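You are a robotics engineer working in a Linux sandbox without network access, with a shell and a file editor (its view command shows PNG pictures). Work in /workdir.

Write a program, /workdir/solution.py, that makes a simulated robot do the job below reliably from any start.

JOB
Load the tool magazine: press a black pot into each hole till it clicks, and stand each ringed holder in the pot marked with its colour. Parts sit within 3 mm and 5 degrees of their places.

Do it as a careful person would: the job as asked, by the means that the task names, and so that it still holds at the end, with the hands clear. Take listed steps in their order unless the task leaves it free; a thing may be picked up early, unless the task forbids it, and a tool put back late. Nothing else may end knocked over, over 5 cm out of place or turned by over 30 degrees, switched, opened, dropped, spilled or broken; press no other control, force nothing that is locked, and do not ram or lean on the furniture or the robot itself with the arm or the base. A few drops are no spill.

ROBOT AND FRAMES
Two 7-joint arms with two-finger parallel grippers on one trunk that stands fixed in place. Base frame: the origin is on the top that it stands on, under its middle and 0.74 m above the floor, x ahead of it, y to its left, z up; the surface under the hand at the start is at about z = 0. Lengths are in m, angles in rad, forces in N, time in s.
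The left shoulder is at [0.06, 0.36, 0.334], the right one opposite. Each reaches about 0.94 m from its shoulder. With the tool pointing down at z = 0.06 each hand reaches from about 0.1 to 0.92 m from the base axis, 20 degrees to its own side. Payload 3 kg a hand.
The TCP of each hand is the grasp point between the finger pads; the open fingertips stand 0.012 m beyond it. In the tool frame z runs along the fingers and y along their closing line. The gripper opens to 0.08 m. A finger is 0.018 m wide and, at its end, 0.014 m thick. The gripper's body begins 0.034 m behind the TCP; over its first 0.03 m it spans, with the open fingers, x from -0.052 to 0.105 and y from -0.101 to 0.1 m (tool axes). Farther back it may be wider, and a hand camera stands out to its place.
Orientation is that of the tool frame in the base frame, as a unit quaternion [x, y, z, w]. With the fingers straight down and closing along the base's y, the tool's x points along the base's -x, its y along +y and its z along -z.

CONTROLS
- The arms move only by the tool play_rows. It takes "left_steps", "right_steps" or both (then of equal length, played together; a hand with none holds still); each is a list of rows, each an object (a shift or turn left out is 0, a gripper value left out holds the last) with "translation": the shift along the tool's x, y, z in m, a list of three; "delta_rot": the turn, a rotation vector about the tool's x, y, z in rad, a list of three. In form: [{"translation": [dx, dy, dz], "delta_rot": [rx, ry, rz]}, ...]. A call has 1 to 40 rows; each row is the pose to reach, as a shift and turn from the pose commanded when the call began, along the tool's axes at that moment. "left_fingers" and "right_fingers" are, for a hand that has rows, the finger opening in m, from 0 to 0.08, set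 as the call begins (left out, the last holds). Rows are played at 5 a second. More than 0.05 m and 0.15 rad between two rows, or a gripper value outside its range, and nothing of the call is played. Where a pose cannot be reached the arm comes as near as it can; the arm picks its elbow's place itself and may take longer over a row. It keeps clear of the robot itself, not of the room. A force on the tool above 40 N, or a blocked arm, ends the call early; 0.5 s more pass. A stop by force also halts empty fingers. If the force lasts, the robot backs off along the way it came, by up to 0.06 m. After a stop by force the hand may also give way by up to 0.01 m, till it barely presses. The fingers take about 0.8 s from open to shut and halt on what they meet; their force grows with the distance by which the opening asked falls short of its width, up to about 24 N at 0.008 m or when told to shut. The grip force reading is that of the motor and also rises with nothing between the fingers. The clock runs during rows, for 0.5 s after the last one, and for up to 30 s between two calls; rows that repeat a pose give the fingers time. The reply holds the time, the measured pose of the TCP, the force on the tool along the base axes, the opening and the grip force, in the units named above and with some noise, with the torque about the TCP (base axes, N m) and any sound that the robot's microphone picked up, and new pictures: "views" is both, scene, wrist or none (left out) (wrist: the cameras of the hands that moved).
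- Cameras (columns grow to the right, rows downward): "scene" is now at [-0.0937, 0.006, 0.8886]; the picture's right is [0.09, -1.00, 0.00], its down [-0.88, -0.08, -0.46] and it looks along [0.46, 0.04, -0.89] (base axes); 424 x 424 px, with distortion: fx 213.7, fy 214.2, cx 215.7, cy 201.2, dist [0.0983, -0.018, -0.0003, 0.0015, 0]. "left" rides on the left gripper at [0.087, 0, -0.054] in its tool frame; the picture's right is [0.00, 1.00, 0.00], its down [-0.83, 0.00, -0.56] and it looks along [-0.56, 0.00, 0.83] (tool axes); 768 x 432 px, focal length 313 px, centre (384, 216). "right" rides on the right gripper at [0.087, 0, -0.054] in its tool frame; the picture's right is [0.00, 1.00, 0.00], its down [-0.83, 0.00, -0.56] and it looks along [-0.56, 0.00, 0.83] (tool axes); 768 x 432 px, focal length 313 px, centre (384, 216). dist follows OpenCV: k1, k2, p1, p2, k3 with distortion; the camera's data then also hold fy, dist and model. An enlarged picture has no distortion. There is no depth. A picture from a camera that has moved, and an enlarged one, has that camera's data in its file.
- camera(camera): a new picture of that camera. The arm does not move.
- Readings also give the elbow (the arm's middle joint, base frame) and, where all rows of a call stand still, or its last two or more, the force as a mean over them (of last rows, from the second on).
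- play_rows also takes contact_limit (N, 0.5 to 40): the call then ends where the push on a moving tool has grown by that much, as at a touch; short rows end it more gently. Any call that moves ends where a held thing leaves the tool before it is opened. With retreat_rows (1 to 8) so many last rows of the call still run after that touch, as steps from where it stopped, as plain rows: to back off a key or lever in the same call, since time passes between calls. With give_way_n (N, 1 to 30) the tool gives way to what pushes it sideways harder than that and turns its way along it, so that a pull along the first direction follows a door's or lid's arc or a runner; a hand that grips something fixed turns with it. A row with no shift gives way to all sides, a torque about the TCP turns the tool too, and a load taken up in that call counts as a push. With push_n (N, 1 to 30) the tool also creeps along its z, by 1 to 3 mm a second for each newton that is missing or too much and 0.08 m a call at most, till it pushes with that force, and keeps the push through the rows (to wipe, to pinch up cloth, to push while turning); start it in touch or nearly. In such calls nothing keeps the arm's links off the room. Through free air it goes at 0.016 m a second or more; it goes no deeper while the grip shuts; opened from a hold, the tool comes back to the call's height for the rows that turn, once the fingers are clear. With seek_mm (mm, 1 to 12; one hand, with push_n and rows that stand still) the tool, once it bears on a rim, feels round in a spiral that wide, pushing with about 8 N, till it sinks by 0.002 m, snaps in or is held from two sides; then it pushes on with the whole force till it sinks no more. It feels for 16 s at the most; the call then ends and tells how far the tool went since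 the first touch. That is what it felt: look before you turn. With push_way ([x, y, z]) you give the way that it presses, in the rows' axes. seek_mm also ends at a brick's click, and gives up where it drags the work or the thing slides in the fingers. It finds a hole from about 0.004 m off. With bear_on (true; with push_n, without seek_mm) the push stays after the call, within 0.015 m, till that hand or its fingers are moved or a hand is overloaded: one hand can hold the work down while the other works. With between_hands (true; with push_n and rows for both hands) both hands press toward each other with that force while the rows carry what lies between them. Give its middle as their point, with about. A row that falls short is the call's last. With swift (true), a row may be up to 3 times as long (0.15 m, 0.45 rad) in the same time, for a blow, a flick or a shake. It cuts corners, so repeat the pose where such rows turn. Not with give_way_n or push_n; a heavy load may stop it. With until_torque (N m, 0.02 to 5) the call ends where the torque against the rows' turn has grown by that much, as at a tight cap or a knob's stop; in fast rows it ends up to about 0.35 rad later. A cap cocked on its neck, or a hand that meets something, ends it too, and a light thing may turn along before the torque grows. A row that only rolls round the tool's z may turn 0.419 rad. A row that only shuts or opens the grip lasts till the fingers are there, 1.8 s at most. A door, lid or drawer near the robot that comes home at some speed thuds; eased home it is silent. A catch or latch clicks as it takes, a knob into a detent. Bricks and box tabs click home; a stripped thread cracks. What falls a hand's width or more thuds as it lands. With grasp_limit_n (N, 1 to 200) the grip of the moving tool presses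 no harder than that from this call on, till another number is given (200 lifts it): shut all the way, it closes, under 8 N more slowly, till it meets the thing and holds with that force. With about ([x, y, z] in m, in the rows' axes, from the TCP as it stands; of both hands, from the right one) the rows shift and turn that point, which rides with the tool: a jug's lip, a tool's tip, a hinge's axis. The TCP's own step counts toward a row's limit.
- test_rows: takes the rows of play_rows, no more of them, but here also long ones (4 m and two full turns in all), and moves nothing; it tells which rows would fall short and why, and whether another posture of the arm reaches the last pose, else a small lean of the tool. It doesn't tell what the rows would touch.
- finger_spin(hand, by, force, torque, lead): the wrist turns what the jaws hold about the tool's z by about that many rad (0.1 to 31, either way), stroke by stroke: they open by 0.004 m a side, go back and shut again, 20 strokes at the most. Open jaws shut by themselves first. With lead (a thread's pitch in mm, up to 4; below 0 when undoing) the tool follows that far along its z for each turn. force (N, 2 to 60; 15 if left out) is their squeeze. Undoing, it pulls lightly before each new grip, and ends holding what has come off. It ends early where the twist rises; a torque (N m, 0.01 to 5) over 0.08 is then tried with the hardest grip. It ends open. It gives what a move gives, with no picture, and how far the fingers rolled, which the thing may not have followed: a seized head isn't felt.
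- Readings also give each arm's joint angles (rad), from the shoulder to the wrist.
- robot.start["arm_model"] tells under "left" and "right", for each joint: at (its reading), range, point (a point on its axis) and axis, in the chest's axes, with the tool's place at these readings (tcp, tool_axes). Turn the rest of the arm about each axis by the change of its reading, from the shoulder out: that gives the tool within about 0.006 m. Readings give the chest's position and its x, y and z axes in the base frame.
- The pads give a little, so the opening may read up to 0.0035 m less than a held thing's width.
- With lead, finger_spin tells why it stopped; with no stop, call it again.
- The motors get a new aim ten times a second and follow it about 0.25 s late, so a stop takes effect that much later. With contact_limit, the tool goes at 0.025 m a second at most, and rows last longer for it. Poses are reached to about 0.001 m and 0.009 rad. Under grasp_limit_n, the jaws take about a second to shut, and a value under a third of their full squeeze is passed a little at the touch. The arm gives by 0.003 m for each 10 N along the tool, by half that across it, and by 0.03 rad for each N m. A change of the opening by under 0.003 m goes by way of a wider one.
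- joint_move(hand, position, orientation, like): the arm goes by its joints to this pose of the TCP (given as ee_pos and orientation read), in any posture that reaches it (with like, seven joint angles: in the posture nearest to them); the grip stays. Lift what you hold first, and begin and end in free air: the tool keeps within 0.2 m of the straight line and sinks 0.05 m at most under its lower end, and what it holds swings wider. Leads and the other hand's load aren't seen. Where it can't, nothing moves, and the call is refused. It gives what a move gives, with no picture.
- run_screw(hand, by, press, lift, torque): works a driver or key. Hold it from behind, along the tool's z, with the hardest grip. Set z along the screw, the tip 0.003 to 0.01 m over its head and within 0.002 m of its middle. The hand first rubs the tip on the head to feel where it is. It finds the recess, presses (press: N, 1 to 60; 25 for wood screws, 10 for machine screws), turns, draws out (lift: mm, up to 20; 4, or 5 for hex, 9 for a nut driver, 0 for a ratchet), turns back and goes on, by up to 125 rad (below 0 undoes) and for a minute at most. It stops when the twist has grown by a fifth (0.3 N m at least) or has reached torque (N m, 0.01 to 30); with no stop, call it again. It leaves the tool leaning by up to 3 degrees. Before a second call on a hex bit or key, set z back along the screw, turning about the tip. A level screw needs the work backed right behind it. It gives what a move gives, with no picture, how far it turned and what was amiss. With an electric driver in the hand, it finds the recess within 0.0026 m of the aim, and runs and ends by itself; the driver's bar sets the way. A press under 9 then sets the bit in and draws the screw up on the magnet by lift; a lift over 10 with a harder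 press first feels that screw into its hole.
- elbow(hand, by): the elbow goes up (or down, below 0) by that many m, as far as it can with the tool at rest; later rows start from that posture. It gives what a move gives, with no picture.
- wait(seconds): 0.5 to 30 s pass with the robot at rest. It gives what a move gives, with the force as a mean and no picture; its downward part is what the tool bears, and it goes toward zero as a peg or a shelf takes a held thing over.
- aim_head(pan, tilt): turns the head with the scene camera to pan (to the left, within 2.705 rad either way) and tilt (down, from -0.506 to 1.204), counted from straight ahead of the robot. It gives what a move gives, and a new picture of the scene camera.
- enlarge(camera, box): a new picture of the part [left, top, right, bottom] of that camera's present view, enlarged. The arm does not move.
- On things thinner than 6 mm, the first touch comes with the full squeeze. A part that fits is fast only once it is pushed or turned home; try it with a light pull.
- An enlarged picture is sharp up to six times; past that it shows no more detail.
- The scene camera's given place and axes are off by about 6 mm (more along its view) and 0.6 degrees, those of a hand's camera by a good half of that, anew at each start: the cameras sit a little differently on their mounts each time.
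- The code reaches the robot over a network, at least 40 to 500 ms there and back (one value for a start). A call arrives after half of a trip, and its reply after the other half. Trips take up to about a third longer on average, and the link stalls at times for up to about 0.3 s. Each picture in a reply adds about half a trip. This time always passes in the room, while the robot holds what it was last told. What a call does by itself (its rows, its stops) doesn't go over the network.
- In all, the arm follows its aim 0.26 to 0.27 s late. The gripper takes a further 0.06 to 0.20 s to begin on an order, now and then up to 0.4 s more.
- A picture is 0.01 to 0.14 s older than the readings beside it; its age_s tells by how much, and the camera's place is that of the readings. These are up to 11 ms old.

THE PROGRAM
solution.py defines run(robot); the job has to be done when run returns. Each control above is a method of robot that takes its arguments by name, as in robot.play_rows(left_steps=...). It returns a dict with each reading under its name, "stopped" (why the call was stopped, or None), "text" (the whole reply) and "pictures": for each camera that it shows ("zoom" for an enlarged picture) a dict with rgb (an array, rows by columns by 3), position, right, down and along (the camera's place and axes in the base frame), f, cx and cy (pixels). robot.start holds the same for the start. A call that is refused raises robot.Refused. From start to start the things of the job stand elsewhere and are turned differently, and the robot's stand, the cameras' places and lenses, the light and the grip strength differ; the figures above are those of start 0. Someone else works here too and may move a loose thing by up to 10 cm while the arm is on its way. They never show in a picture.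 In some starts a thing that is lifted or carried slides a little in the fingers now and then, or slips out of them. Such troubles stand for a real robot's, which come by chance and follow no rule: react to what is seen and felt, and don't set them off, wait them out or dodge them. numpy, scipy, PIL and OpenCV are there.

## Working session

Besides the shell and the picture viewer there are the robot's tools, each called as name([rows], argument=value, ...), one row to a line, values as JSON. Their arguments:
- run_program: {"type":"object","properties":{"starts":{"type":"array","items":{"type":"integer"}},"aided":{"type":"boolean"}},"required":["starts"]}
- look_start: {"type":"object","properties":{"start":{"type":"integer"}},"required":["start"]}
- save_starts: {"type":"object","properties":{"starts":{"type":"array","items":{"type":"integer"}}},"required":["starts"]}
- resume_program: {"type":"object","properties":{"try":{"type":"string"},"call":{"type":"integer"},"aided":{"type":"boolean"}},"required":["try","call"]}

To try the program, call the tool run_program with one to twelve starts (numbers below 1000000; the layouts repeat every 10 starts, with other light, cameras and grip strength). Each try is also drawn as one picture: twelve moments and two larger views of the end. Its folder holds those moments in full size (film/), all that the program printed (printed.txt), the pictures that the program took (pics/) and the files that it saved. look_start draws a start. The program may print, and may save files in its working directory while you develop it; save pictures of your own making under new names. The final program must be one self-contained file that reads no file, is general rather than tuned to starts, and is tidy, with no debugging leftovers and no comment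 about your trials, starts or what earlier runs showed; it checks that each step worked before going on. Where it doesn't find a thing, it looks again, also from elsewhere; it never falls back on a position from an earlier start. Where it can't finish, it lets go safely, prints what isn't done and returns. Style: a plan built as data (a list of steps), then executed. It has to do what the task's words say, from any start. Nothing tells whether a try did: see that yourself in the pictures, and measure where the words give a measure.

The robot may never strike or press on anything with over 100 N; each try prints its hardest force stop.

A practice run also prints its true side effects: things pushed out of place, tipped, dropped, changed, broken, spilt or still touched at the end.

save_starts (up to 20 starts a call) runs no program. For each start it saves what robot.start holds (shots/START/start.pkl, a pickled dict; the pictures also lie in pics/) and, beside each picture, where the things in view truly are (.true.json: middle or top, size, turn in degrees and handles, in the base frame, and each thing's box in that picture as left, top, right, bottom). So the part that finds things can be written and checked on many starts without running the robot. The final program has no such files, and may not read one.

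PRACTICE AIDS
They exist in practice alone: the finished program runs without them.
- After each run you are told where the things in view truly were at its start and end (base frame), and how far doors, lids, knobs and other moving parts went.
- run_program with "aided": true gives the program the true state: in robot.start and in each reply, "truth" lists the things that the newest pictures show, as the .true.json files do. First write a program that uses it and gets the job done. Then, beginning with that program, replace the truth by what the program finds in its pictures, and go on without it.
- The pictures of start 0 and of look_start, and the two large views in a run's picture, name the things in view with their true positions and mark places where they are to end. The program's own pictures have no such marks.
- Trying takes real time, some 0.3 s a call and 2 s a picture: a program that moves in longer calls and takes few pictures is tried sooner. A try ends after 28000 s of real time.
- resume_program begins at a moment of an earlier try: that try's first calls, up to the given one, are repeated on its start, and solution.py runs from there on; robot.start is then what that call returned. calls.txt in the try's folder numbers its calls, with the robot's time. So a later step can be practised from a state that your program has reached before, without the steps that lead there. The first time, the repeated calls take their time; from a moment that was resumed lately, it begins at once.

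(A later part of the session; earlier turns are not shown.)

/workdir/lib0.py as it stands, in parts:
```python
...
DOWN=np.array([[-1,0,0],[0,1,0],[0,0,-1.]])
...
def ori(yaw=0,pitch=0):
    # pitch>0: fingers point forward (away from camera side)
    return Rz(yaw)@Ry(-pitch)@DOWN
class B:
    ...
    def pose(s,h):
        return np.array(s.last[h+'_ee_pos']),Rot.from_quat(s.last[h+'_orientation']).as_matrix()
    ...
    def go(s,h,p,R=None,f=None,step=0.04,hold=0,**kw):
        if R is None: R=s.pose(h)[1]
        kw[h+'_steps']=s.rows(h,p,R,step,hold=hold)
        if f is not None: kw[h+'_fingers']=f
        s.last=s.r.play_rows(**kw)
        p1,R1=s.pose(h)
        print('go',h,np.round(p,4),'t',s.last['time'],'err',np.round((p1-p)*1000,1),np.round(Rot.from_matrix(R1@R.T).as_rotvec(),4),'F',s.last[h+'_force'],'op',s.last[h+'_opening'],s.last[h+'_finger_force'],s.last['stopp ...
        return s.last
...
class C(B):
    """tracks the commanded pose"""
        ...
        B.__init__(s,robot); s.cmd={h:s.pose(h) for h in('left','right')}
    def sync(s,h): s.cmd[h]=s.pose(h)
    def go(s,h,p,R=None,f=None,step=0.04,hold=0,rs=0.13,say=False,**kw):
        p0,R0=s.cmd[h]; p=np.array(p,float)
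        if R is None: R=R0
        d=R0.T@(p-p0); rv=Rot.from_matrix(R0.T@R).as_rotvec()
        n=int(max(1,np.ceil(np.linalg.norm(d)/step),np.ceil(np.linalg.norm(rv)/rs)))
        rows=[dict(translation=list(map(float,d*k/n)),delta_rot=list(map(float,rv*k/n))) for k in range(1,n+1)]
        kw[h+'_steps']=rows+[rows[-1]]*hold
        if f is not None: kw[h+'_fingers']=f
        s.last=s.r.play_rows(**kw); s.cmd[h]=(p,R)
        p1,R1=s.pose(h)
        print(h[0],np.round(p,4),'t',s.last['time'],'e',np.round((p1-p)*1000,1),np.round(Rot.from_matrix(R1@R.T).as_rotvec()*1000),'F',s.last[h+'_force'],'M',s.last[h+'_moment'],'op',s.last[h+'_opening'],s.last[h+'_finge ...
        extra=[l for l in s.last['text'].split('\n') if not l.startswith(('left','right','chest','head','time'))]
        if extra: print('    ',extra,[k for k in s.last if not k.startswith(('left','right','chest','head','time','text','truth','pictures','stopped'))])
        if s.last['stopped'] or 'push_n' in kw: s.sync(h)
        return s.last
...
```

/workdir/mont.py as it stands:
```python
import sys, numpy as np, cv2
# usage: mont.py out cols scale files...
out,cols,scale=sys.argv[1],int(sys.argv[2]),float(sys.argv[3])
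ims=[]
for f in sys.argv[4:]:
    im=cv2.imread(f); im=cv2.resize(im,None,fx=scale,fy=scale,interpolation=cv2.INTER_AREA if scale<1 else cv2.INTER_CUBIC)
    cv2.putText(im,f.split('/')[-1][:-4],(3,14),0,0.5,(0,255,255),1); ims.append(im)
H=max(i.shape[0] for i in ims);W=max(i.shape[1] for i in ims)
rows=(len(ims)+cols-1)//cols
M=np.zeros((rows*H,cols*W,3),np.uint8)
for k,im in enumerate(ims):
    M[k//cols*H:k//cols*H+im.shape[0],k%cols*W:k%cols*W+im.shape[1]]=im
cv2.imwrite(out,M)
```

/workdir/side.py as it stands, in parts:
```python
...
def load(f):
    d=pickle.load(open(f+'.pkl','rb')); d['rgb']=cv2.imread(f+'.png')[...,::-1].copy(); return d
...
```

View /workdir/v/a.png

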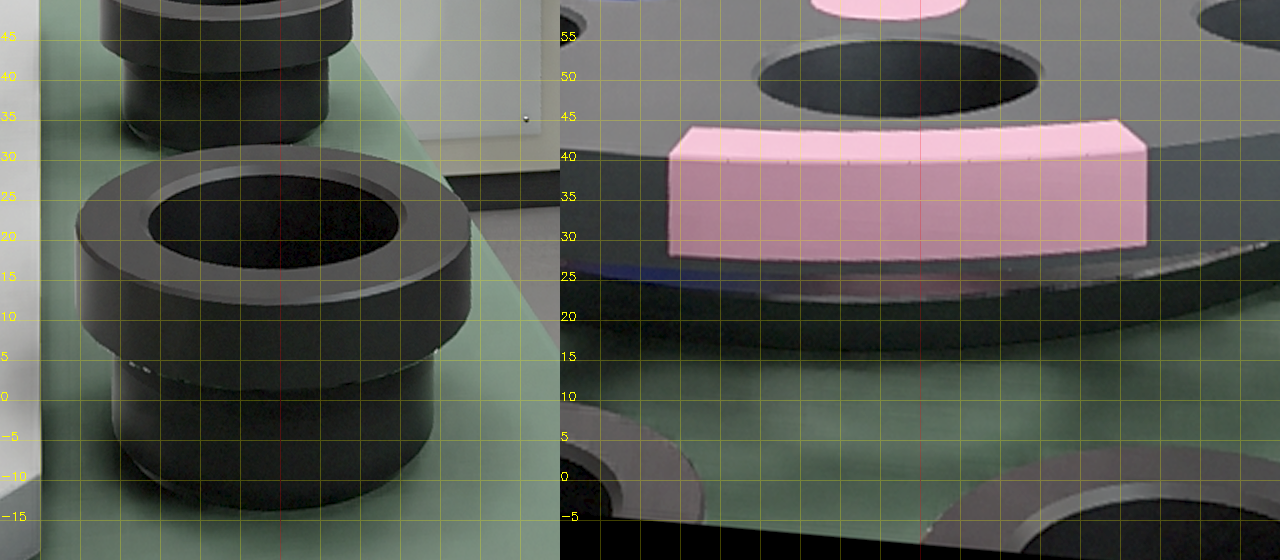

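run_program(starts=[2], aided=true)

```text
start 2: the program ran to its end; ended at 163 s after 117 calls; force stops 2, the hardest at 40 N; side effects: none; picture: runs/006_start2/film.png
truly, at the start (base frame, m): tool magazine middle [0.495, 0.094, 0.025], turned 88.0 degrees; red-ringed holder middle [0.623, 0.557, 0.057], turned 175.0 degrees; teal-ringed holder middle [0.692, 0.287, 0.057], turned -36.0 degrees; yellow-ringed holder middle [0.338, 0.412, 0.053], turned 140.0 degrees; purple-ringed holder middle [0.556, 0.524, 0.064], turned -25.0 degrees; green-ringed holder middle [0.684, 0.206, 0.058], turned 11.0 degrees; orange-ringed holder middle [0.477, 0.438, 0.062], turned 90.0 degrees; blue-ringed holder middle [0.697, 0.415, 0.058], turned -22.0 degrees; pink-ringed holder middle [0.448, 0.529, 0.051], turned -176.0 degrees; white-ringed holder middle [0.361, 0.34, 0.05], turned 42.0 degrees; magazine pot middle [0.613, -0.258, 0.018], turned 90.0 degrees; magazine pot middle [0.687, -0.149, 0.013], turned -67.0 degrees; magazine pot middle [0.613, -0.122, 0.018], turned 90.0 degrees; magazine pot middle [0.545, -0.258, 0.018], turned 90.0 degrees; magazine pot middle [0.391, -0.125, 0.013], turned -170.0 degrees; magazine pot middle [0.545, -0.122, 0.018], turned 90.0 degrees
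truly, at the end (base frame, m): tool magazine middle [0.495, 0.094, 0.025], turned 88.0 degrees; red-ringed holder middle [0.6, 0.09, 0.091], turned 174.0 degrees; teal-ringed holder middle [0.692, 0.287, 0.057], turned -36.0 degrees; yellow-ringed holder middle [0.518, 0.197, 0.087], turned 137.0 degrees; purple-ringed holder middle [0.556, 0.524, 0.064], turned -25.0 degrees; green-ringed holder middle [0.684, 0.206, 0.058], turned 11.0 degrees; orange-ringed holder middle [0.395, 0.062, 0.09], turned 90.0 degrees; blue-ringed holder middle [0.697, 0.415, 0.058], turned -22.0 degrees; pink-ringed holder middle [0.448, 0.529, 0.051], turned -176.0 degrees; white-ringed holder middle [0.361, 0.34, 0.05], turned 42.0 degrees; magazine pot middle [0.613, -0.258, 0.018], turned 90.0 degrees; magazine pot middle [0.687, -0.149, 0.013], turned -67.0 degrees; magazine pot middle [0.517, 0.197, 0.041], turned 90.0 degrees; magazine pot middle [0.395, 0.062, 0.041], turned 90.0 degrees; magazine pot middle [0.391, -0.125, 0.013], turned -170.0 degrees; magazine pot middle [0.6, 0.09, 0.041], turned 90.0 degrees
far']
l [0.477 0.438 0.26 ] t 149.3 e [ 1.5 -0.5  0.9] [0. 2. 4.] F [0.4, 0.4, -2.7] M [0.01, 0.02, 0.02] op 0.0138 24.7 None
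     ['hardest press of base, trunk or arm so far: 32 N', 'stops so far: 3, the hardest at 40 N'] ['hardest press of base, trunk or arm so far', 'stops so far']
l [0.394  0.0612 0.26  ] t 153.4 e [ 2.9  1.  -0.2] [0. 2. 4.] F [0.3, 0.3, -3.6] M [0.01, 0.03, 0.01] op 0.0138 25.3 None
     ['hardest press of base, trunk or arm so far: 32 N', 'stops so far: 3, the hardest at 40 N'] ['hardest press of base, trunk or arm so far', 'stops so far']
l [0.394  0.0612 0.1449] t 155.9 e [ 2.3 -0.9  0.5] [0. 2. 4.] F [0.9, 0.1, -2.0] M [-0.02, 0.03, 0.0] op 0.0138 25.2 None
     ['hardest press of base, trunk or arm so far: 32 N', 'stops so far: 3, the hardest at 40 N'] ['hardest press of base, trunk or arm so far', 'stops so far']
l [0.394  0.0612 0.1129] t 159.8 e [ 1.9 -0.2  0.8] [2. 2. 4.] F [0.2, 0.4, -1.1] M [0.07, 0.0, 0.03] op 0.0138 25.5 stopped in row 11 (left hand): the force on the tool changed by as much as was asked; the commanded pose now lies on the row's line, as far along as the tool got
     ['heard: snap', 'hardest press of base, trunk or arm so far: 32 N', 'stops so far: 3, the hardest at 40 N', "stopped in row 11 (left hand): the force on the tool changed by as much as was asked; the commanded pose now lies on the row's line, as far along as the tool got"] ['heard', 'hardest press of base, trunk or arm so far', 'stops so far']
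l [0.3959 0.061  0.1137] t 161.5 e [ 0.  -0.2  0. ] [0. 0. 0.] F [0.1, 0.5, 0.0] M [0.01, -0.01, 0.03] op 0.0502 0.1 None
     ['hardest press of base, trunk or arm so far: 32 N', 'stops so far: 3, the hardest at 40 N'] ['hardest press of base, trunk or arm so far', 'stops so far']
l [0.394  0.0612 0.22  ] t 162.8 e [-0.2  0.4  0.3] [ 0. -2. -0.] F [0.5, -0.7, 0.6] M [0.01, -0.04, -0.02] op 0.0502 0.0 None
     ['hardest press of base, trunk or arm so far: 32 N', 'stops so far: 3, the hardest at 40 N'] ['hardest press of base, trunk or arm so far', 'stops so far']
[('tool', [0.0, 0.049], 0), ('red-', [0.034, 0.148], 0), ('teal', [0.0, 0.114], 0), ('yell', [0.034, 0.139], 0), ('purp', [0.0, 0.128], 0), ('gree', [0.0, 0.116], 0), ('oran', [0.034, 0.146], 0), ('blue', [0.0, 0.116], 0), ('pink', [0.0, 0.102], 0), ('whit', [0.0, 0.1], 0), ('maga', [0.005, 0.031], 0), ('maga', [0.0, 0.026], 0), ('maga', [0.028, 0.054], 0), ('maga', [0.028, 0.054], 0), ('maga', [0.0, 0.026], 0), ('maga', [0.028, 0.054], 0)]
```

```bash
cd /workdir; sed -e "s/'hardest press[^']*',\?//g; s/'stops so far[^']*',\?//g; s/\] \['.*//; s/the force on the tool changed.*//; s/  */ /g" runs/006_start2/printed.txt | grep -v '^ \[ *\] \[ *\]$' | cut -c1-330 | sed -E 's/\[[-0-9. ]*\] F/F/; s/ M \[[^]]*\]//' | sed -n '3,95p'
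```

```text
r [ 0.546 -0.122 0.035] t 4.8 e [0.3 0.3 0.2] F [-0.7, -0.5, 0.1] op 0.0699 0.1 None
r [ 0.546 -0.122 0.035] t 7.1 e [0.2 0.2 0.4] F [-0.2, 0.2, 0.2] op 0.0472 24.9 None
r [ 0.546 -0.122 0.1 ] t 8.8 e [ 0.4 -0.2 -0.3] F [0.2, 0.0, -0.5] op 0.0472 25.1 None
r [0.6016 0.0891 0.1 ] t 11.3 e [-0.2 0.6 -0.6] F [0.2, -0.1, -0.1] op 0.0472 25.0 None
r [0.6016 0.0891 0.08 ] t 12.2 e [-0.2 0.7 -0.5] F [-0.1, -0.2, -0.5] op 0.0472 24.6 None
r [0.6016 0.0891 0.076 ] t 14.1 e [-0.4 0.3 -0.4] F [-0.6, 0.0, -0.4] op 0.0472 25.1 None
r [0.6016 0.0891 0.0745] t 15.4 e [-0.3 -0.5 -0.1] F [-0.2, 0.3, 0.1] op 0.0472 24.6 None
r [0.6016 0.0891 0.073 ] t 16.8 e [-0.1 -0.4 0.1] F [-0.4, 0.6, 0.4] op 0.0472 24.6 None
r [0.6016 0.0891 0.0715] t 18.1 e [ 0.1 -0.1 0.7] F [1.3, -0.5, 0.7] op 0.0472 25.3 None
r [0.6016 0.0891 0.07 ] t 19.4 e [0. 0.1 1.8] F [-0.9, 1.8, 2.9] op 0.0472 24.9 None
r [0.6016 0.0891 0.0685] t 20.8 e [-0.7 0.3 0.1] F [-0.5, 3.1, 0.3] op 0.0472 24.8 None
r [0.6016 0.0891 0.067 ] t 22.1 e [-0.2 0.2 0.5] F [-1.3, 2.7, -0.7] op 0.0472 24.9 None
r [0.6016 0.0891 0.0655] t 23.4 e [-0.5 0.4 0.2] F [-1.1, 1.7, 0.3] op 0.0472 24.9 None
r [0.6016 0.0891 0.064 ] t 24.8 e [-0.6 0.3 0.8] F [-0.2, 2.8, -0.4] op 0.0472 25.1 None
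r [0.6016 0.0891 0.0625] t 26.1 e [-0.7 0.3 1. ] F [1.1, 3.9, 0.8] op 0.0472 25.1 None
r [0.6016 0.0891 0.061 ] t 27.4 e [-0.1 0.6 -0.1] F [-2.1, 0.8, -0.4] op 0.0472 25.3 None
r [0.6016 0.0891 0.0595] t 28.8 e [-0.2 0.5 1.2] F [-2.0, 2.9, 0.3] op 0.0472 25.3 None
r [0.6016 0.0891 0.058 ] t 30.1 e [-0.2 0.7 1.4] F [-3.9, 1.2, 2.2] op 0.0472 25.3 None
r [0.6016 0.0891 0.0565] t 31.4 e [-0.6 0.7 1.9] F [-2.7, 2.7, 3.6] op 0.0472 24.6 None
 ['heard: snap'
r [0.6016 0.0891 0.055 ] t 32.8 e [-0.6 0.7 3.4] F [-2.6, 2.0, 5.9] op 0.0472 24.9 None
r [0.6016 0.0891 0.0535] t 34.1 e [-0.6 0.7 4.9] F [-7.7, -1.4, 8.6] op 0.0472 24.6 None
r [0.6016 0.0891 0.052 ] t 35.4 e [-0.5 0.8 6.3] F [-6.1, -1.7, 13.5] op 0.0472 25.1 None
r [0.6016 0.0891 0.0505] t 36.8 e [-0.4 0.8 7.5] F [-6.3, -2.3, 14.4] op 0.0472 25.5 None
r [0.6012 0.0899 0.058 ] t 38.2 e [ 0.5 -0.7 -1.5] F [0.1, -0.2, 0.2] op 0.0535 0.1 stopped in row 2 (right hand): the force on the tool passed its limit at 40 N (the readings are from after the stop); the commanded pose is now the measured one
 [ 'stopped in row 2 (right hand): the force on the tool passed its limit at 40 N (the readings are from after the stop); the commanded pose is now the measured one'] []
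r [0.6016 0.0891 0.1 ] t 39.4 e [-1.1 0.6 -0.9] F [0.7, 0.4, 0.2] op 0.0536 0.1 None
r [ 0.614 -0.122 0.08 ] t 41.8 e [-0.5 0.4 -1.5] F [0.4, 0.0, 0.5] op 0.0697 0.0 None
r [ 0.614 -0.122 0.035] t 43.5 e [ 0.5 0.2 -0.8] F [0.2, 0.8, -0.4] op 0.0697 0.1 None
r [ 0.614 -0.122 0.035] t 45.5 e [ 0.2 0. -0.7] F [-0.5, -1.2, 0.3] op 0.0471 25.1 None
r [ 0.614 -0.122 0.1 ] t 47.2 e [-0.2 0. -1.5] F [-0.7, -0.7, -0.1] op 0.0471 25.6 None
r [0.519 0.1967 0.1 ] t 50.3 e [-1.2 0.7 -0.6] F [0.0, -0.4, 0.1] op 0.0471 24.3 None
r [0.519 0.1967 0.08 ] t 51.2 e [-0.7 0.3 0.2] F [-0.2, -0.4, 1.0] op 0.0471 24.7 None
r [0.521 0.1967 0.076 ] t 52.7 e [-0.9 -0.2 0.5] F [-0.2, -0.2, -0.3] op 0.0471 25.1 None
r [0.521 0.1967 0.076 ] t 56.0 e [ -2.1 0.3 -19.1] F [0.4, -0.1, 3.0] op 0.0472 25.1 stopped in row 3 (right hand): it sank and bears again, or is held from two sides; the commanded pose is now the measured one
 ['the right tool went since the first touch: [-0.0006, -0.0004, -0.0143]', 'stopped in row 3 (right hand): it sank and bears again, or is held from two sides; the commanded pose is now the measured one'
r [0.5189 0.197 0.0569] t 58.0 e [-0.3 -0.4 -0.6] F [-0.5, -0.3, 0.3] op 0.0605 0.0 None
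r [0.519 0.1967 0.1 ] t 59.1 e [-0.5 -1.1 -1.7] F [-0.3, 1.0, 0.1] op 0.0605 0.0 None
r [ 0.546 -0.258 0.08 ] t 62.8 e [-1.4 0. -1.1] F [0.1, -0.1, 0.2] op 0.0704 0.0 None
r [ 0.546 -0.258 0.035] t 64.4 e [-0.6 -0.1 -1.3] F [0.0, -0.6, 0.4] op 0.0704 0.1 None
r [ 0.546 -0.258 0.035] t 66.7 e [-0.8 0. -1.2] F [-0.3, -0.5, 0.9] op 0.0474 25.2 None
r [ 0.546 -0.258 0.1 ] t 68.4 e [-0.7 0.2 -1.7] F [0.2, -0.9, -0.4] op 0.0474 24.5 None
r [0.3956 0.062 0.1 ] t 71.5 e [-2.1 -0.3 -1.2] F [-0.9, -0.7, -0.1] op 0.0474 25.3 None
r [0.3956 0.062 0.08 ] t 72.4 e [-1.2 0.2 -1.3] F [-0.6, -0.4, -0.3] op 0.0474 25.0 None
r [0.3956 0.062 0.05 ] t 75.5 e [-0.8 0.2 6.8] F [-0.1, 1.3, -2.0] op 0.0474 24.6 stopped in row 9 (right hand): 
 ['heard: snap', "stopped in row 9 (right hand): 
r [0.3948 0.0622 0.0568] t 76.8 e [0.4 0.2 0.5] F [-0.6, -1.2, 2.8] op 0.0475 24.4 stopped in row 3 (right hand): the force on the tool passed its limit at 40 N (the readings are from after the stop); the commanded pose is now the measured one
 ['heard: pop', 'stopped in row 3 (right hand): the force on the tool passed its limit at 40 N (the readings are from after the stop); the commanded pose is now the measured one'
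r [0.3952 0.0624 0.0573] t 78.8 e [-0.1 -0.1 -1. ] F [-0.9, -0.4, 0.7] op 0.0602 0.1 None
r [0.3956 0.062 0.1 ] t 80.0 e [ 0.5 -0.2 0.2] F [0.0, -0.3, 0.0] op 0.0602 0.0 None
r [ 0.45 -0.3 0.3 ] t 83.4 e [ 0.2 0.9 -1.9] F [-0.1, 0.2, -0.6] op 0.0602 0.0 None
l [0.623 0.557 0.2 ] t 85.5 e [1.1 0.8 0.8] F [0.2, 0.9, 0.3] op 0.05 0.0 None
l [0.623 0.557 0.089] t 87.4 e [2. 0.8 0.1] F [-0.1, -0.1, -0.7] op 0.05 0.1 None
l [0.623 0.557 0.072] t 91.0 e [0.6 0.4 7.9] F [0.2, -0.4, -0.4] op 0.05 0.1 stopped in row 12 (left hand): 
 [ "stopped in row 12 (left hand): 
l [0.623 0.557 0.0809] t 92.4 e [-0.5 0.3 -0.2] F [-0.3, 0.0, 0.0] op 0.05 0.0 None
l [0.623 0.557 0.0809] t 94.1 e [-0.5 0.3 -0.3] F [0.6, 0.2, 1.5] op 0.0197 24.6 None
l [0.623 0.557 0.26 ] t 97.9 e [-0.2 -0.8 -0.1] F [0.3, 0.2, -3.6] op 0.0197 25.1 None
l [0.5999 0.0889 0.26 ] t 101.6 e [ 1.2 -0.3 -0.1] F [0.4, -0.7, -4.3] op 0.0197 25.4 None
l [0.5999 0.0889 0.1409] t 103.3 e [ 0.8 -0.6 -0.7] F [-0.4, 0.5, -2.9] op 0.0197 25.1 None
l [0.5999 0.0889 0.1089] t 106.7 e [ 0.9 -0.4 6.7] F [-0.5, 0.7, -2.8] op 0.0197 24.7 stopped in row 11 (left hand): 
 [ "stopped in row 11 (left hand): 
l [0.6008 0.0885 0.1156] t 108.5 e [ 0. 0.1 -0.1] F [-0.1, -0.1, 0.6] op 0.0498 0.1 None
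l [0.5999 0.0889 0.22 ] t 109.8 e [-1. 0.7 -0.8] F [0.0, 0.2, -0.1] op 0.0498 0.0 None
l [0.338 0.412 0.2 ] t 113.7 e [-0.6 0.2 -1.6] F [0.2, 0.1, 0.1] op 0.0498 0.1 None
l [0.338 0.412 0.08 ] t 116.0 e [-1.2 -0.3 0. ] F [0.1, -0.5, 0.0] op 0.0498 0.1 None
l [0.338 0.412 0.063] t 118.1 e [-0.9 -0.2 17.4] F [0.3, -0.6, -0.3] op 0.0498 0.1 None
l [0.338 0.412 0.0814] t 119.4 e [-0.7 -0.3 16.7] F [0.7, -0.4, 0.2] op 0.0498 0.0 None
l [0.338 0.412 0.0814] t 121.2 e [-0.6 -0.2 16.7] F [0.2, 0.9, -0.1] op 0.0079 25.0 None
l [0.338 0.412 0.26 ] t 124.1 e [ -2. -0.1 -54.5] F [-0.1, 0.7, -2.3] op 0.0079 24.8 stopped in row 5 (left hand): the arm was blocked (forearm on something outside); the commanded pose is now the measured one
 ['the left forearm leant on something, up to 41 N', 'stopped in row 5 (left hand): the arm was blocked (forearm on something outside); the commanded pose is now the measured one'
l [0.5171 0.1963 0.26 ] t 127.0 e [ 1. -1.1 -0.2] F [0.7, -0.1, -3.0] op 0.0079 25.4 None
l [0.5171 0.1963 0.1414] t 128.7 e [ 0.5 -0.1 0.1] F [-1.2, -0.1, -2.2] op 0.0079 25.0 None
l [0.5171 0.1963 0.1094] t 131.0 e [-0.1 0. 22.8] F [0.2, 0.5, -2.1] op 0.0079 25.3 stopped in row 5 (left hand): 
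 [ "stopped in row 5 (left hand): 
l [0.517 0.1963 0.1322] t 132.7 e [ 0. 0. -0.1] F [0.8, 1.0, -0.3] op 0.0499 0.1 None
l [0.5171 0.1963 0.22 ] t 134.1 e [-0.3 0.2 -0.5] F [-0.1, -0.6, -0.6] op 0.0499 0.0 None
l [0.477 0.438 0.2 ] t 136.7 e [-0.4 -0.2 -0.2] F [0.3, 0.0, -0.5] op 0.0499 0.0 None
l [0.477 0.438 0.093] t 138.7 e [-0.9 0.3 -0.6] F [-0.4, -0.1, 0.0] op 0.0499 0.0 None
l [0.477 0.438 0.076] t 142.3 e [-0.3 0. 7.9] F [-1.3, 0.4, -0.1] op 0.0499 0.1 stopped in row 12 (left hand): 
 [ "stopped in row 12 (left hand): 
l [0.477 0.438 0.0849] t 143.7 e [ 0.8 -0.1 -0.2] F [-0.5, -0.5, -0.3] op 0.0499 0.1 None
l [0.477 0.438 0.0849] t 145.4 e [ 0.9 0. -0.2] F [-0.4, 0.7, -0.2] op 0.0138 24.7 None
l [0.477 0.438 0.26 ] t 149.3 e [ 1.5 -0.5 0.9] F [0.4, 0.4, -2.7] op 0.0138 24.7 None
l [0.394 0.0612 0.26 ] t 153.4 e [ 2.9 1. -0.2] F [0.3, 0.3, -3.6] op 0.0138 25.3 None
l [0.394 0.0612 0.1449] t 155.9 e [ 2.3 -0.9 0.5] F [0.9, 0.1, -2.0] op 0.0138 25.2 None
l [0.394 0.0612 0.1129] t 159.8 e [ 1.9 -0.2 0.8] F [0.2, 0.4, -1.1] op 0.0138 25.5 stopped in row 11 (left hand): 
 ['heard: snap', "stopped in row 11 (left hand): 
l [0.3959 0.061 0.1137] t 161.5 e [ 0. -0.2 0. ] F [0.1, 0.5, 0.0] op 0.0502 0.1 None
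l [0.394 0.0612 0.22 ] t 162.8 e [-0.2 0.4 0.3] F [0.5, -0.7, 0.6] op 0.0502 0.0 None
[('tool', [0.0, 0.049], 0), ('red-', [0.034, 0.148], 0), ('teal', [0.0, 0.114], 0), ('yell', [0.034, 0.139], 0), ('purp', [0.0, 0.128], 0), ('gree', [0.0, 0.116], 0), ('oran', [0.034, 0.146], 0), ('blue', [0.0, 0.116], 0), ('pink', [0.0, 0.102], 0), ('whit', [0.0, 0.1], 0), ('maga', [0.005, 0.031], 0), ('maga', [0.0, 0.026], 0),
```

```bash
cd /workdir; R=runs/006_start2; python3 mont.py v/a.png 3 0.7 $R/p0[acf].png $R/h0[ace].png $R/h2[acf].png
```

```text
(no output)
```

View /workdir/v/a.png

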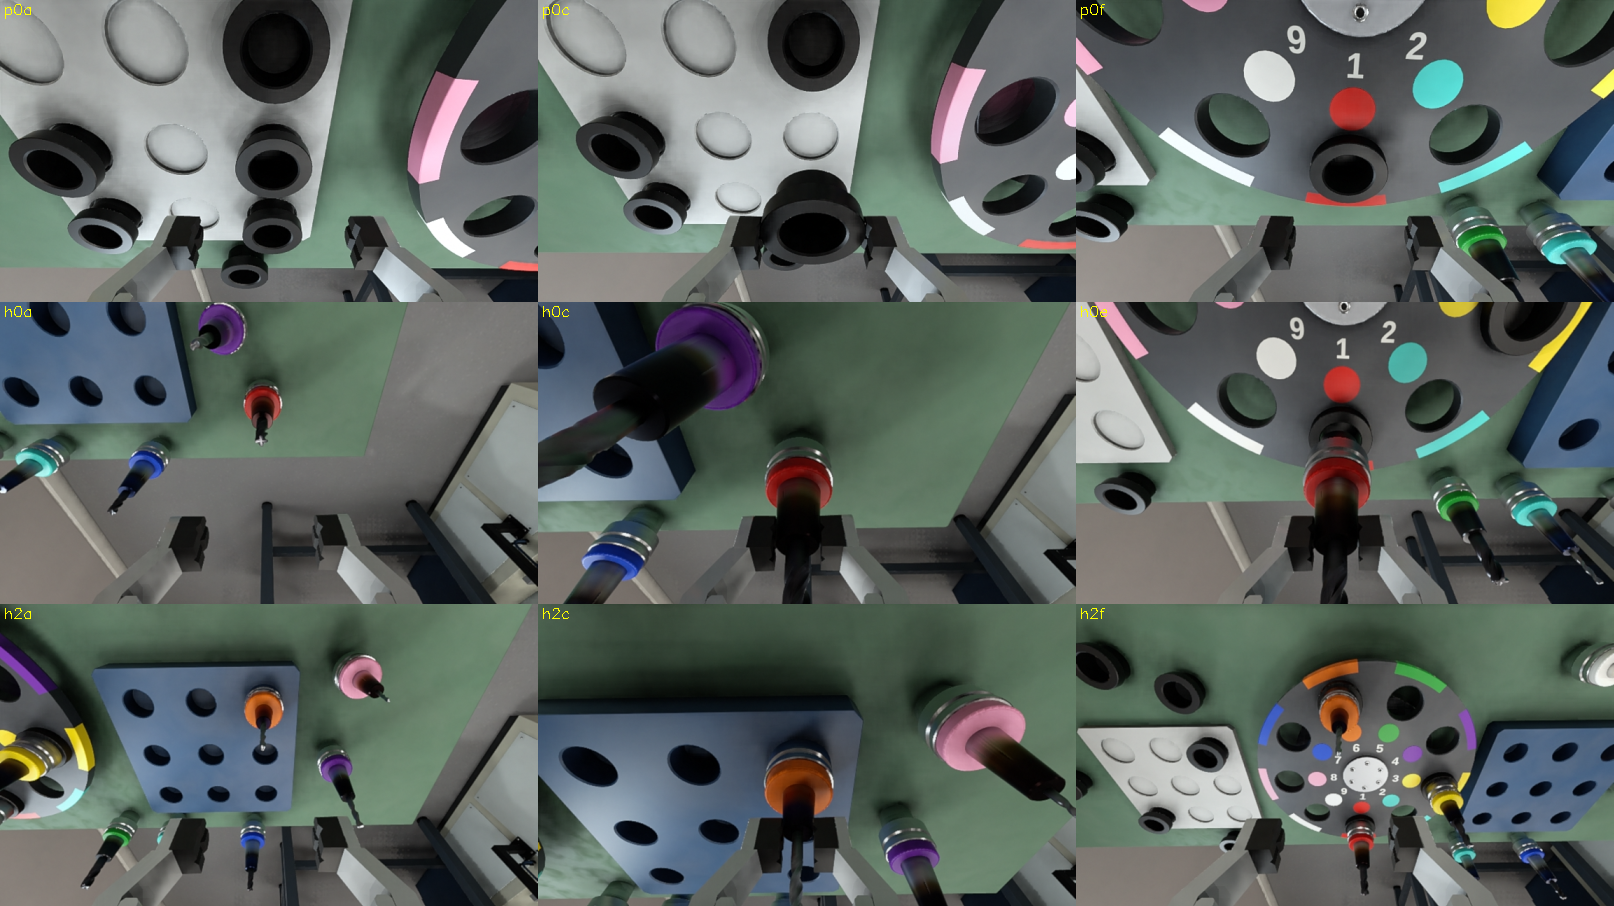

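```bash
cd /workdir; grep -o "heard[^']*'" runs/006_start2/printed.txt; ls runs/006_start2/film; cat > tri.py <<'EOF'
from side import *
def ray(pic,uv): 
    d=pic['along']+pic['right']*(uv[0]-pic['cx'])/pic['f']+pic['down']*(uv[1]-pic['cy'])/pic['f']; return pic['position'],d/np.linalg.norm(d)
def tri(*L):
    A=np.zeros((3,3));b=np.zeros(3)
    for p,uv in L:
        o,d=ray(p,uv);M=np.eye(3)-np.outer(d,d);A+=M;b+=M@o
    return np.linalg.solve(A,b).round(3)
a=load('runs/003_start0/r_board');b=load('runs/003_start0/s_all')
print(tri((a,(297,811-432)),(b,(78/1.2,315/1.2))))
print(tri((a,(261,659-432)),(b,(135/1.2,286/1.2))))
print(tri((a,(483,604-432)),(b,(338/1.2,303/1.2))))
print(tri((a,(522,813-432)),(b,(370/1.2,339/1.2))))
def bp(p,uv,z):
    o,d=ray(p,uv); return (o+d*(z-o[2])/d[2]).round(3)
l=load('runs/003_start0/l_top');r=load('runs/003_start0/r_top')
print('table',bp(l,(595,392),0),bp(r,(861-768,395),0))
print('rack',bp(l,(286,198),0.022),bp(l,(441,353),0.022))
print('tray',bp(r,(1013-768,198),0.008),bp(r,(1165-768,350),0.008))
print('cloth',bp(r,(843-768,160),0.01),bp(r,(1005-768,178),0.01),bp(r,(930-768,200),0.01),bp(r,(960-768,68),0.01))
EOF
python3 tri.py; R=runs/006_start2; python3 mont.py v/a.png 3 0.8 $R/film/0[89]*.png $R/h1c.png
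```

```text
heard: snap'
heard'
heard: snap'
heard'
heard: pop'
heard'
heard: snap'
heard'
00_0s.png
01_11s.png
02_27s.png
03_38s.png
04_50s.png
05_63s.png
06_83s.png
07_98s.png
08_110s.png
09_124s.png
10_149s.png
11_163s.png
[0.102 0.262 0.263]
[0.254 0.266 0.001]
[ 0.255 -0.153  0.003]
[ 0.104 -0.146  0.264]
table [0.661 0.647 0.   ] [ 0.664 -0.565  0.   ]
rack [0.387 0.217 0.022] [0.596 0.425 0.022]
tray [ 0.385 -0.345  0.008] [ 0.596 -0.133  0.008]
cloth [ 0.332 -0.579  0.01 ] [ 0.357 -0.355  0.01 ] [ 0.387 -0.459  0.01 ] [ 0.205 -0.417  0.01 ]
```

View /workdir/v/a.png

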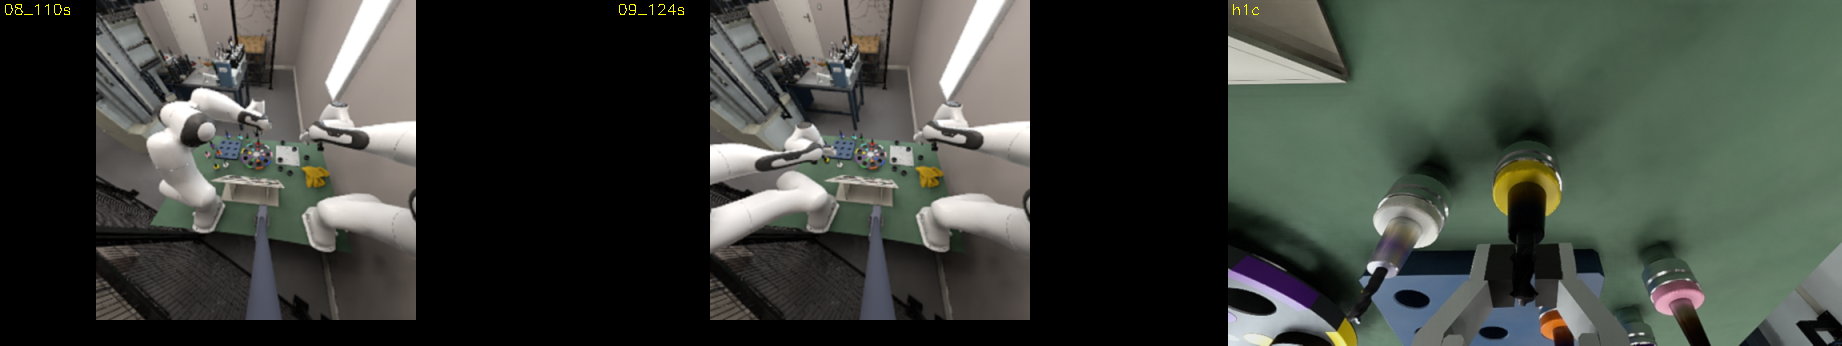

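```bash
cd /workdir; python3 - <<'EOF'
s=open('lib0.py').read()
i=s.index("        print(h[0],np.round(p,4)"); j=s.index("        if s.last['stopped'] or 'push_n'")
s=s[:i]+"""        s.show(h,p)
"""+s[j:]
s=s.replace("    def sync(s,h)","""    def show(s,h,p):
        L=s.last; p1=s.pose(h)[0]
        if s.mode=='j': print(h[0],np.round(p,3),'t',L['time'],'e',np.round((p1-p)*1000),np.round(L[h+'_joint angles'],2),np.round(L[h+'_elbow'],2),(L['stopped'] or '')[28:90])
        else: print(h[0],np.round(p,4),'e',np.round((p1-p)*1000,1),'F',L[h+'_force'],'op',L[h+'_opening'],L.get('heard',''),(L['stopped'] or '')[28:70])
    mode='f'
    def sync(s,h)""")
open('lib0.py','w').write(s)
EOF
cat > e5.py <<'EOF'
def run(robot):
    b=C(robot)
    def hole(h,k):
        c,a=(([0.4962,0.0937],-0.0436) if h=='right' else ([0.4945,0.0932],-0.041))
        a+=k*2*np.pi/9
        return np.array([c[0]+0.105*np.cos(a),c[1]+0.105*np.sin(a),0])
    Z=np.array([0,0,1.]); h='right'
    b.go('left',[0.45,0.45,0.35],DOWN)
    for n,(P,k) in enumerate([([0.545,-0.122,0],0)]):
        P=np.array(P)+[0.001,0,0]
        b.go(h,P+Z*0.08,DOWN,f=0.07)
        b.go(h,P+Z*0.036)
        b.go(h,P+Z*0.036,f=0,hold=0)
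        b.go(h,P+Z*0.1)
        H=hole(h,k)
        b.go(h,H+Z*0.1)
        for z in [80,62,60,59,58,57,56,55,59,60,61,62,63,64,66,68,70,73,62,55,59]:
            r=b.go(h,H+Z*z/1000,hold=1,step=0.004)
        b.go(h,b.cmd[h][0],f=0.06)
        b.go(h,H+Z*0.1)
    b.go(h,[0.45,-0.3,0.3])
    h='left'; b.mode='j'
    def test(p,R):
        p0,R0=b.cmd[h]
        r=robot.test_rows(left_steps=[dict(translation=list(R0.T@(np.array(p)-p0)),delta_rot=list(Rot.from_matrix(R0.T@R).as_rotvec()))]); print('TEST',p,{k:v for k,v in r.items() if k not in('truth','pictures','text')},r['text'][:700])
    test([0.338,0.412,0.07],DOWN)
    test([0.203,0.351,0.04],ori(0,-0.78))
    test([0.203,0.351,0.06],ori(0,-0.6))
    test([0.5,0.351,0.06],ori(0,-0.6))
    for p,R in [([0.5,0.36,0.2],DOWN),([0.42,0.36,0.2],DOWN),([0.42,0.36,0.2],DOWN),([0.37,0.36,0.2],DOWN),([0.5,0.36,0.2],DOWN),([0.5,0.36,0.2],ori(-1.5)),([0.5,0.36,0.2],ori(-3)),([0.5,0.36,0.2],ori(-1)),([0.5,0.36,0.2],ori(1.5)),([0.5,0.36,0.2],ori(1.5,-0.78)),([0.5,0.36,0.2],ori(0,-0.78)),([0.3,0.36,0.2],ori(0,-0.78)),([0.2,0.36,0.2],ori(0,-0.78)),([0.5,0.36,0.2],ori(0,-0.78)),([0.5,0.36,0.2],ori(-1.5,-0.78)),([0.55,0.36,0.2],ori(-3,-0.78)),([0.5,0.36,0.2],ori(-1.5)),([0.5,0.36,0.2],DOWN),([0.5,0.0,0.2],DOWN),([0.5,0.36,0.2],DOWN)]:
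        b.go(h,p,R)
    q=b.last['left_joint angles']
    b.last=robot.joint_move(hand=h,position=[0.5,0.36,0.2],orientation=[0,1,0,0],like=[0,q[1],0,q[3],0,q[5],0]); b.show(h,b.cmd[h][0]); print(b.last['text'][-300:])
    b.last=robot.elbow(hand=h,by=-0.02); b.show(h,b.cmd[h][0])
    b.go(h,[0.5,0.36,0.25])
    b.go(h,[0.5,0.2,0.25])
    b.last=robot.elbow(hand=h,by=0.1); b.show(h,b.cmd[h][0]); print(b.last['text'][-300:])
    print('='*2000)
EOF
cat lib0.py e5.py > solution.py
```

```text
(no output)
```

run_program(starts=[2], aided=true)

```text
start 2: the program ran to its end; ended at 101 s after 59 calls; force stops 0; side effects: none; picture: runs/007_start2/film.png
truly, at the start (base frame, m): tool magazine middle [0.495, 0.094, 0.025], turned 88.0 degrees; red-ringed holder middle [0.623, 0.557, 0.057], turned 175.0 degrees; teal-ringed holder middle [0.692, 0.287, 0.057], turned -36.0 degrees; yellow-ringed holder middle [0.338, 0.412, 0.053], turned 140.0 degrees; purple-ringed holder middle [0.556, 0.524, 0.064], turned -25.0 degrees; green-ringed holder middle [0.684, 0.206, 0.058], turned 11.0 degrees; orange-ringed holder middle [0.477, 0.438, 0.062], turned 90.0 degrees; blue-ringed holder middle [0.697, 0.415, 0.058], turned -22.0 degrees; pink-ringed holder middle [0.448, 0.529, 0.051], turned -176.0 degrees; white-ringed holder middle [0.361, 0.34, 0.05], turned 42.0 degrees; magazine pot middle [0.613, -0.258, 0.018], turned 90.0 degrees; magazine pot middle [0.687, -0.149, 0.013], turned -67.0 degrees; magazine pot middle [0.613, -0.122, 0.018], turned 90.0 degrees; magazine pot middle [0.545, -0.258, 0.018], turned 90.0 degrees; magazine pot middle [0.391, -0.125, 0.013], turned -170.0 degrees; magazine pot middle [0.545, -0.122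, 0.018], turned 90.0 degrees
truly, at the end (base frame, m): tool magazine middle [0.495, 0.094, 0.025], turned 88.0 degrees; red-ringed holder middle [0.623, 0.557, 0.057], turned 175.0 degrees; teal-ringed holder middle [0.692, 0.287, 0.057], turned -36.0 degrees; yellow-ringed holder middle [0.338, 0.412, 0.053], turned 140.0 degrees; purple-ringed holder middle [0.556, 0.524, 0.064], turned -25.0 degrees; green-ringed holder middle [0.684, 0.206, 0.058], turned 11.0 degrees; orange-ringed holder middle [0.477, 0.438, 0.062], turned 90.0 degrees; blue-ringed holder middle [0.697, 0.415, 0.058], turned -22.0 degrees; pink-ringed holder middle [0.448, 0.529, 0.051], turned -176.0 degrees; white-ringed holder middle [0.361, 0.34, 0.05], turned 42.0 degrees; magazine pot middle [0.613, -0.258, 0.018], turned 90.0 degrees; magazine pot middle [0.687, -0.149, 0.013], turned -67.0 degrees; magazine pot middle [0.613, -0.122, 0.018], turned 90.0 degrees; magazine pot middle [0.545, -0.258, 0.018], turned 90.0 degrees; magazine pot middle [0.391, -0.125, 0.013], turned -170.0 degrees; magazine pot middle [0.6, 0.09, 0.041], turned 90.0 degrees
0.2  0.25] t 99.7 e [0. 0. 1.] [ 1.4  -0.25 -1.04  2.44 -0.28  0.85  0.56] [0.12 0.41 0.65] 
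l [0.5  0.2  0.25] t 101.1 e [-0.  0.  1.] [ 1.14 -0.18 -0.78  2.44 -0.17  0.83  0.47] [0.11 0.38 0.65] 
.0, 0.01]
right_opening: 0.0604
right_finger_force: 0.1
right_joint angles: [0.267, -0.433, -0.112, 2.604, -0.059, 0.969, 0.197]
right_elbow: [0.0049, -0.3838, 0.6548]
chest position: [-0.0, 0.0002, 0.334]
chest axes: [[1.0, 0.0, 0.0], [0.0, 1.0, 0.0], [0.0, 0.0, 1.0]]
head pan, tilt: [0.106, 0.944]
==========================================================================================================================================================================================================================================================================================================================================================================================================================================================================================================================================================================================================================================================================================================================================================================================================================================================================================================================================================================================================================================================================================================================================================================================================================================================================================================================================================================================================================================================================================================================================================================================================================================================================================================================================================================================================================================================================================================================================================================================================================================================================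======
```

```bash
cd /workdir; grep -v ==== runs/007_start2/printed.txt | sed 's/  */ /g'
```

```text
l [0.45 0.45 0.35] e [0.7 0.2 0.4] F [-0.4, 0.4, 0.1] op 0.0801 
r [ 0.546 -0.122 0.08 ] e [ 0.6 -0.1 0.7] F [-0.2, 0.2, -0.2] op 0.0699 
r [ 0.546 -0.122 0.036] e [-0.1 0. -0.5] F [0.9, -0.4, -0.5] op 0.0699 
r [ 0.546 -0.122 0.036] e [ 0. 0. -0.2] F [-0.2, 0.6, 0.2] op 0.0474 
r [ 0.546 -0.122 0.1 ] e [ 0.1 -0.4 -0.2] F [0.7, 0.5, 0.0] op 0.0474 
r [0.6011 0.0891 0.1 ] e [ 0.1 0.6 -0.7] F [0.8, -0.2, -0.1] op 0.0474 
r [0.6011 0.0891 0.08 ] e [-0.1 -0.2 -0.1] F [0.4, 0.0, -0.8] op 0.0474 
r [0.6011 0.0891 0.062 ] e [-0.3 0.5 0.4] F [-0.8, 0.0, -0.6] op 0.0474 
r [0.6011 0.0891 0.06 ] e [-0.1 0.3 0.6] F [-0.3, 3.1, 0.6] op 0.0474 
r [0.6011 0.0891 0.059 ] e [-0.1 0.3 1.2] F [-0.5, 3.5, 1.3] op 0.0474 
r [0.6011 0.0891 0.058 ] e [-0.2 0.3 1.8] F [-1.0, 2.4, 2.6] op 0.0474 
r [0.6011 0.0891 0.057 ] e [-0.4 0.7 2.1] F [-2.1, 2.2, 3.6] op 0.0474 snap 
r [0.6011 0.0891 0.056 ] e [-0.4 0.7 3.1] F [-2.0, 1.0, 5.0] op 0.0474 
r [0.6011 0.0891 0.055 ] e [-0.4 0.7 4.1] F [-2.1, -0.8, 7.7] op 0.0474 
r [0.6011 0.0891 0.059 ] e [-0.4 0.7 0.1] F [0.1, 3.2, -0.8] op 0.0474 
r [0.6011 0.0891 0.06 ] e [-0.4 0.7 -0.9] F [1.3, 4.9, -2.0] op 0.0474 
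r [0.6011 0.0891 0.061 ] e [-0.4 0.7 -1.9] F [1.7, 4.0, -4.3] op 0.0474 
r [0.6011 0.0891 0.062 ] e [-0.4 0.7 -2.9] F [2.9, 6.2, -6.6] op 0.0474 
r [0.6011 0.0891 0.063 ] e [-0.5 0.4 0.3] F [0.2, 1.3, 0.3] op 0.0474 pop 
r [0.6011 0.0891 0.064 ] e [-0.4 0.4 -0.4] F [-1.5, 3.2, -0.4] op 0.0474 
r [0.6011 0.0891 0.066 ] e [-0.4 0.2 -1.2] F [1.1, 3.4, -0.6] op 0.0474 
r [0.6011 0.0891 0.068 ] e [-0.4 0.3 -0.7] F [0.0, 3.2, -1.3] op 0.0474 
r [0.6011 0.0891 0.07 ] e [-0.3 0.4 -1.3] F [1.8, 3.7, -1.0] op 0.0474 
r [0.6011 0.0891 0.073 ] e [-0.1 -0. -0.3] F [0.0, 0.0, -0.5] op 0.0474 
r [0.6011 0.0891 0.062 ] e [-0.6 0.2 0.2] F [-0.4, 3.3, -0.3] op 0.0474 
r [0.6011 0.0891 0.055 ] e [-0.6 0.5 4.2] F [-3.1, -1.9, 7.8] op 0.0474 snap 
r [0.6011 0.0891 0.059 ] e [-0.6 0.5 0.2] F [-0.3, 0.8, 0.2] op 0.0474 
r [0.6011 0.0891 0.059 ] e [-0.6 0.4 0.2] F [0.9, 0.9, 1.2] op 0.0604 
r [0.6011 0.0891 0.1 ] e [-1. -0.8 -0.6] F [0.2, 0.3, -0.6] op 0.0604 
r [ 0.45 -0.3 0.3 ] e [-0.6 -0.7 -1.4] F [-0.5, 0.2, 0.2] op 0.0604 
TEST [0.338, 0.412, 0.07] {'stopped': None, 'every row is in reach': ''} every row is in reach
TEST [0.203, 0.351, 0.04] {'stopped': None, 'every row is in reach': ''} every row is in reach
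TEST [0.203, 0.351, 0.06] {'stopped': None, 'every row is in reach': ''} every row is in reach
TEST [0.5, 0.351, 0.06] {'stopped': None, 'every row is in reach': ''} every row is in reach
l [0.5 0.36 0.2 ] t 44.0 e [ 0. -0. -1.] [-0.16 -0.1 0.16 2.57 0.02 0.67 -0.02] [0.11 0.36 0.65] 
l [0.42 0.36 0.2 ] t 45.3 e [-1. -1. 0.] [-0.13 -0.35 0.15 2.83 0.08 0.66 -0.06] [0.03 0.34 0.65] 
l [0.42 0.36 0.2 ] t 46.2 e [-1. -1. 0.] [-0.13 -0.35 0.15 2.83 0.08 0.66 -0.06] [0.03 0.34 0.65] 
l [0.37 0.36 0.2 ] t 47.4 e [-1. -0. -0.] [-0.11 -0.53 0.13 2.97 0.1 0.7 -0.07] [-0.03 0.34 0.65] 
l [0.5 0.36 0.2 ] t 48.9 e [ 0. -0. 0.] [-0.15 -0.1 0.15 2.57 0.02 0.68 -0.02] [0.11 0.35 0.66] 
l [0.5 0.36 0.2 ] t 52.0 e [ 0. -0. -0.] [-0.05 -0.1 0.05 2.58 0.01 0.67 -1.51] [0.11 0.36 0.66] 
l [0.5 0.36 0.2 ] t 55.2 e [ 0. 0. -0.] [ 0.05 -0.11 -0.05 2.58 -0.01 0.66 -2.99] [0.11 0.36 0.66] 
l [0.5 0.36 0.2 ] t 59.2 e [1. 0. 0.] [-0.06 -0.1 0.06 2.58 0. 0.67 -1. ] [0.11 0.35 0.66] 
l [0.5 0.36 0.2 ] t 63.9 e [0. 0. 0.] [-0.2 -0.1 0.2 2.57 0.03 0.67 1.48] [0.11 0.35 0.66] 
l [0.5 0.36 0.2 ] t 65.9 e [1. 0. 0.] [-0.25 0.06 0. 2.42 0.82 1.13 0.7 ] [0.16 0.38 0.64] 
l [0.5 0.36 0.2 ] t 69.1 e [-0. 0. 1.] [-0.18 0.34 0.2 1.97 -0.04 1.62 0.05] [0.24 0.38 0.61] 
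l [0.3 0.36 0.2 ] t 71.1 e [-0. -1. 1.] [-0.19 -0.2 0.19 2.67 0.03 1.44 -0.03] [0.08 0.35 0.66] 
l [0.2 0.36 0.2 ] t 72.4 e [-0. 0. 1.] [-0.15 -0.54 0.18 2.97 0.06 1.49 -0.07] [-0.03 0.33 0.65] 
l [0.5 0.36 0.2 ] t 74.7 e [-1. -1. -1.] [-0.16 0.34 0.17 1.97 -0.04 1.62 0.04] [0.24 0.38 0.6 ] 
l [0.5 0.36 0.2 ] t 77.9 e [-1. -1. -0.] [-0.04 0.06 0.3 2.41 -0.83 1.16 -0.7 ] [0.16 0.34 0.64] 
l [0.55 0.36 0.2 ] t 81.0 e [-0. -0. 1.] [-0.18 0.02 0.12 2.43 -2.63 0.1 -0.46] [0.15 0.37 0.65] 
l [0.5 0.36 0.2 ] t 84.3 e [ 0. -1. 0.] [-0.01 -0.1 0.01 2.58 -0. 0.67 -1.5 ] [0.11 0.36 0.66] 
l [0.5 0.36 0.2 ] t 87.5 e [-0. 0. 0.] [-0.09 -0.11 0.1 2.58 0.02 0.67 -0.01] [0.11 0.36 0.66] 
l [0.5 0. 0.2] t 90.0 e [-1. -1. -1.] [ 0.22 0.26 0.48 2.13 -0.17 0.79 0.8 ] [0.2 0.29 0.62] 
l [0.5 0.36 0.2 ] t 92.5 e [-0. 1. 0.] [-0.15 -0.11 0.15 2.58 0.03 0.67 -0.03] [0.11 0.36 0.66] 
l [0.5 0.36 0.2 ] t 93.8 e [0. 0. 0.] [-0.01 -0.1 0.01 2.58 0. 0.67 -0. ] [0.11 0.36 0.66] 
.04, 0.0]
right_opening: 0.0604
right_finger_force: 0.1
right_joint angles: [0.267, -0.433, -0.112, 2.604, -0.059, 0.969, 0.197]
right_elbow: [0.0049, -0.3838, 0.6548]
chest position: [-0.0, 0.0002, 0.334]
chest axes: [[1.0, 0.0, 0.0], [0.0, 1.0, 0.0], [0.0, 0.0, 1.0]]
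head pan, tilt: [0.106, 0.944]
l [0.5 0.36 0.2 ] t 96.3 e [ 0. -0. 0.] [ 1.26 -0.34 -1.29 2.55 -0.49 0.75 0.35] [0.11 0.46 0.64] 
l [0.5 0.36 0.25] t 97.4 e [-1. 0. 0.] [ 1.13 -0.47 -1.12 2.51 -0.53 0.92 0.39] [0.08 0.49 0.63] 
l [0.5 0.2 0.25] t 99.7 e [0. 0. 1.] [ 1.4 -0.25 -1.04 2.44 -0.28 0.85 0.56] [0.12 0.41 0.65] 
l [0.5 0.2 0.25] t 101.1 e [-0. 0. 1.] [ 1.14 -0.18 -0.78 2.44 -0.17 0.83 0.47] [0.11 0.38 0.65] 
.0, 0.01]
right_opening: 0.0604
right_finger_force: 0.1
right_joint angles: [0.267, -0.433, -0.112, 2.604, -0.059, 0.969, 0.197]
right_elbow: [0.0049, -0.3838, 0.6548]
chest position: [-0.0, 0.0002, 0.334]
chest axes: [[1.0, 0.0, 0.0], [0.0, 1.0, 0.0], [0.0, 0.0, 1.0]]
head pan, tilt: [0.106, 0.944]
```

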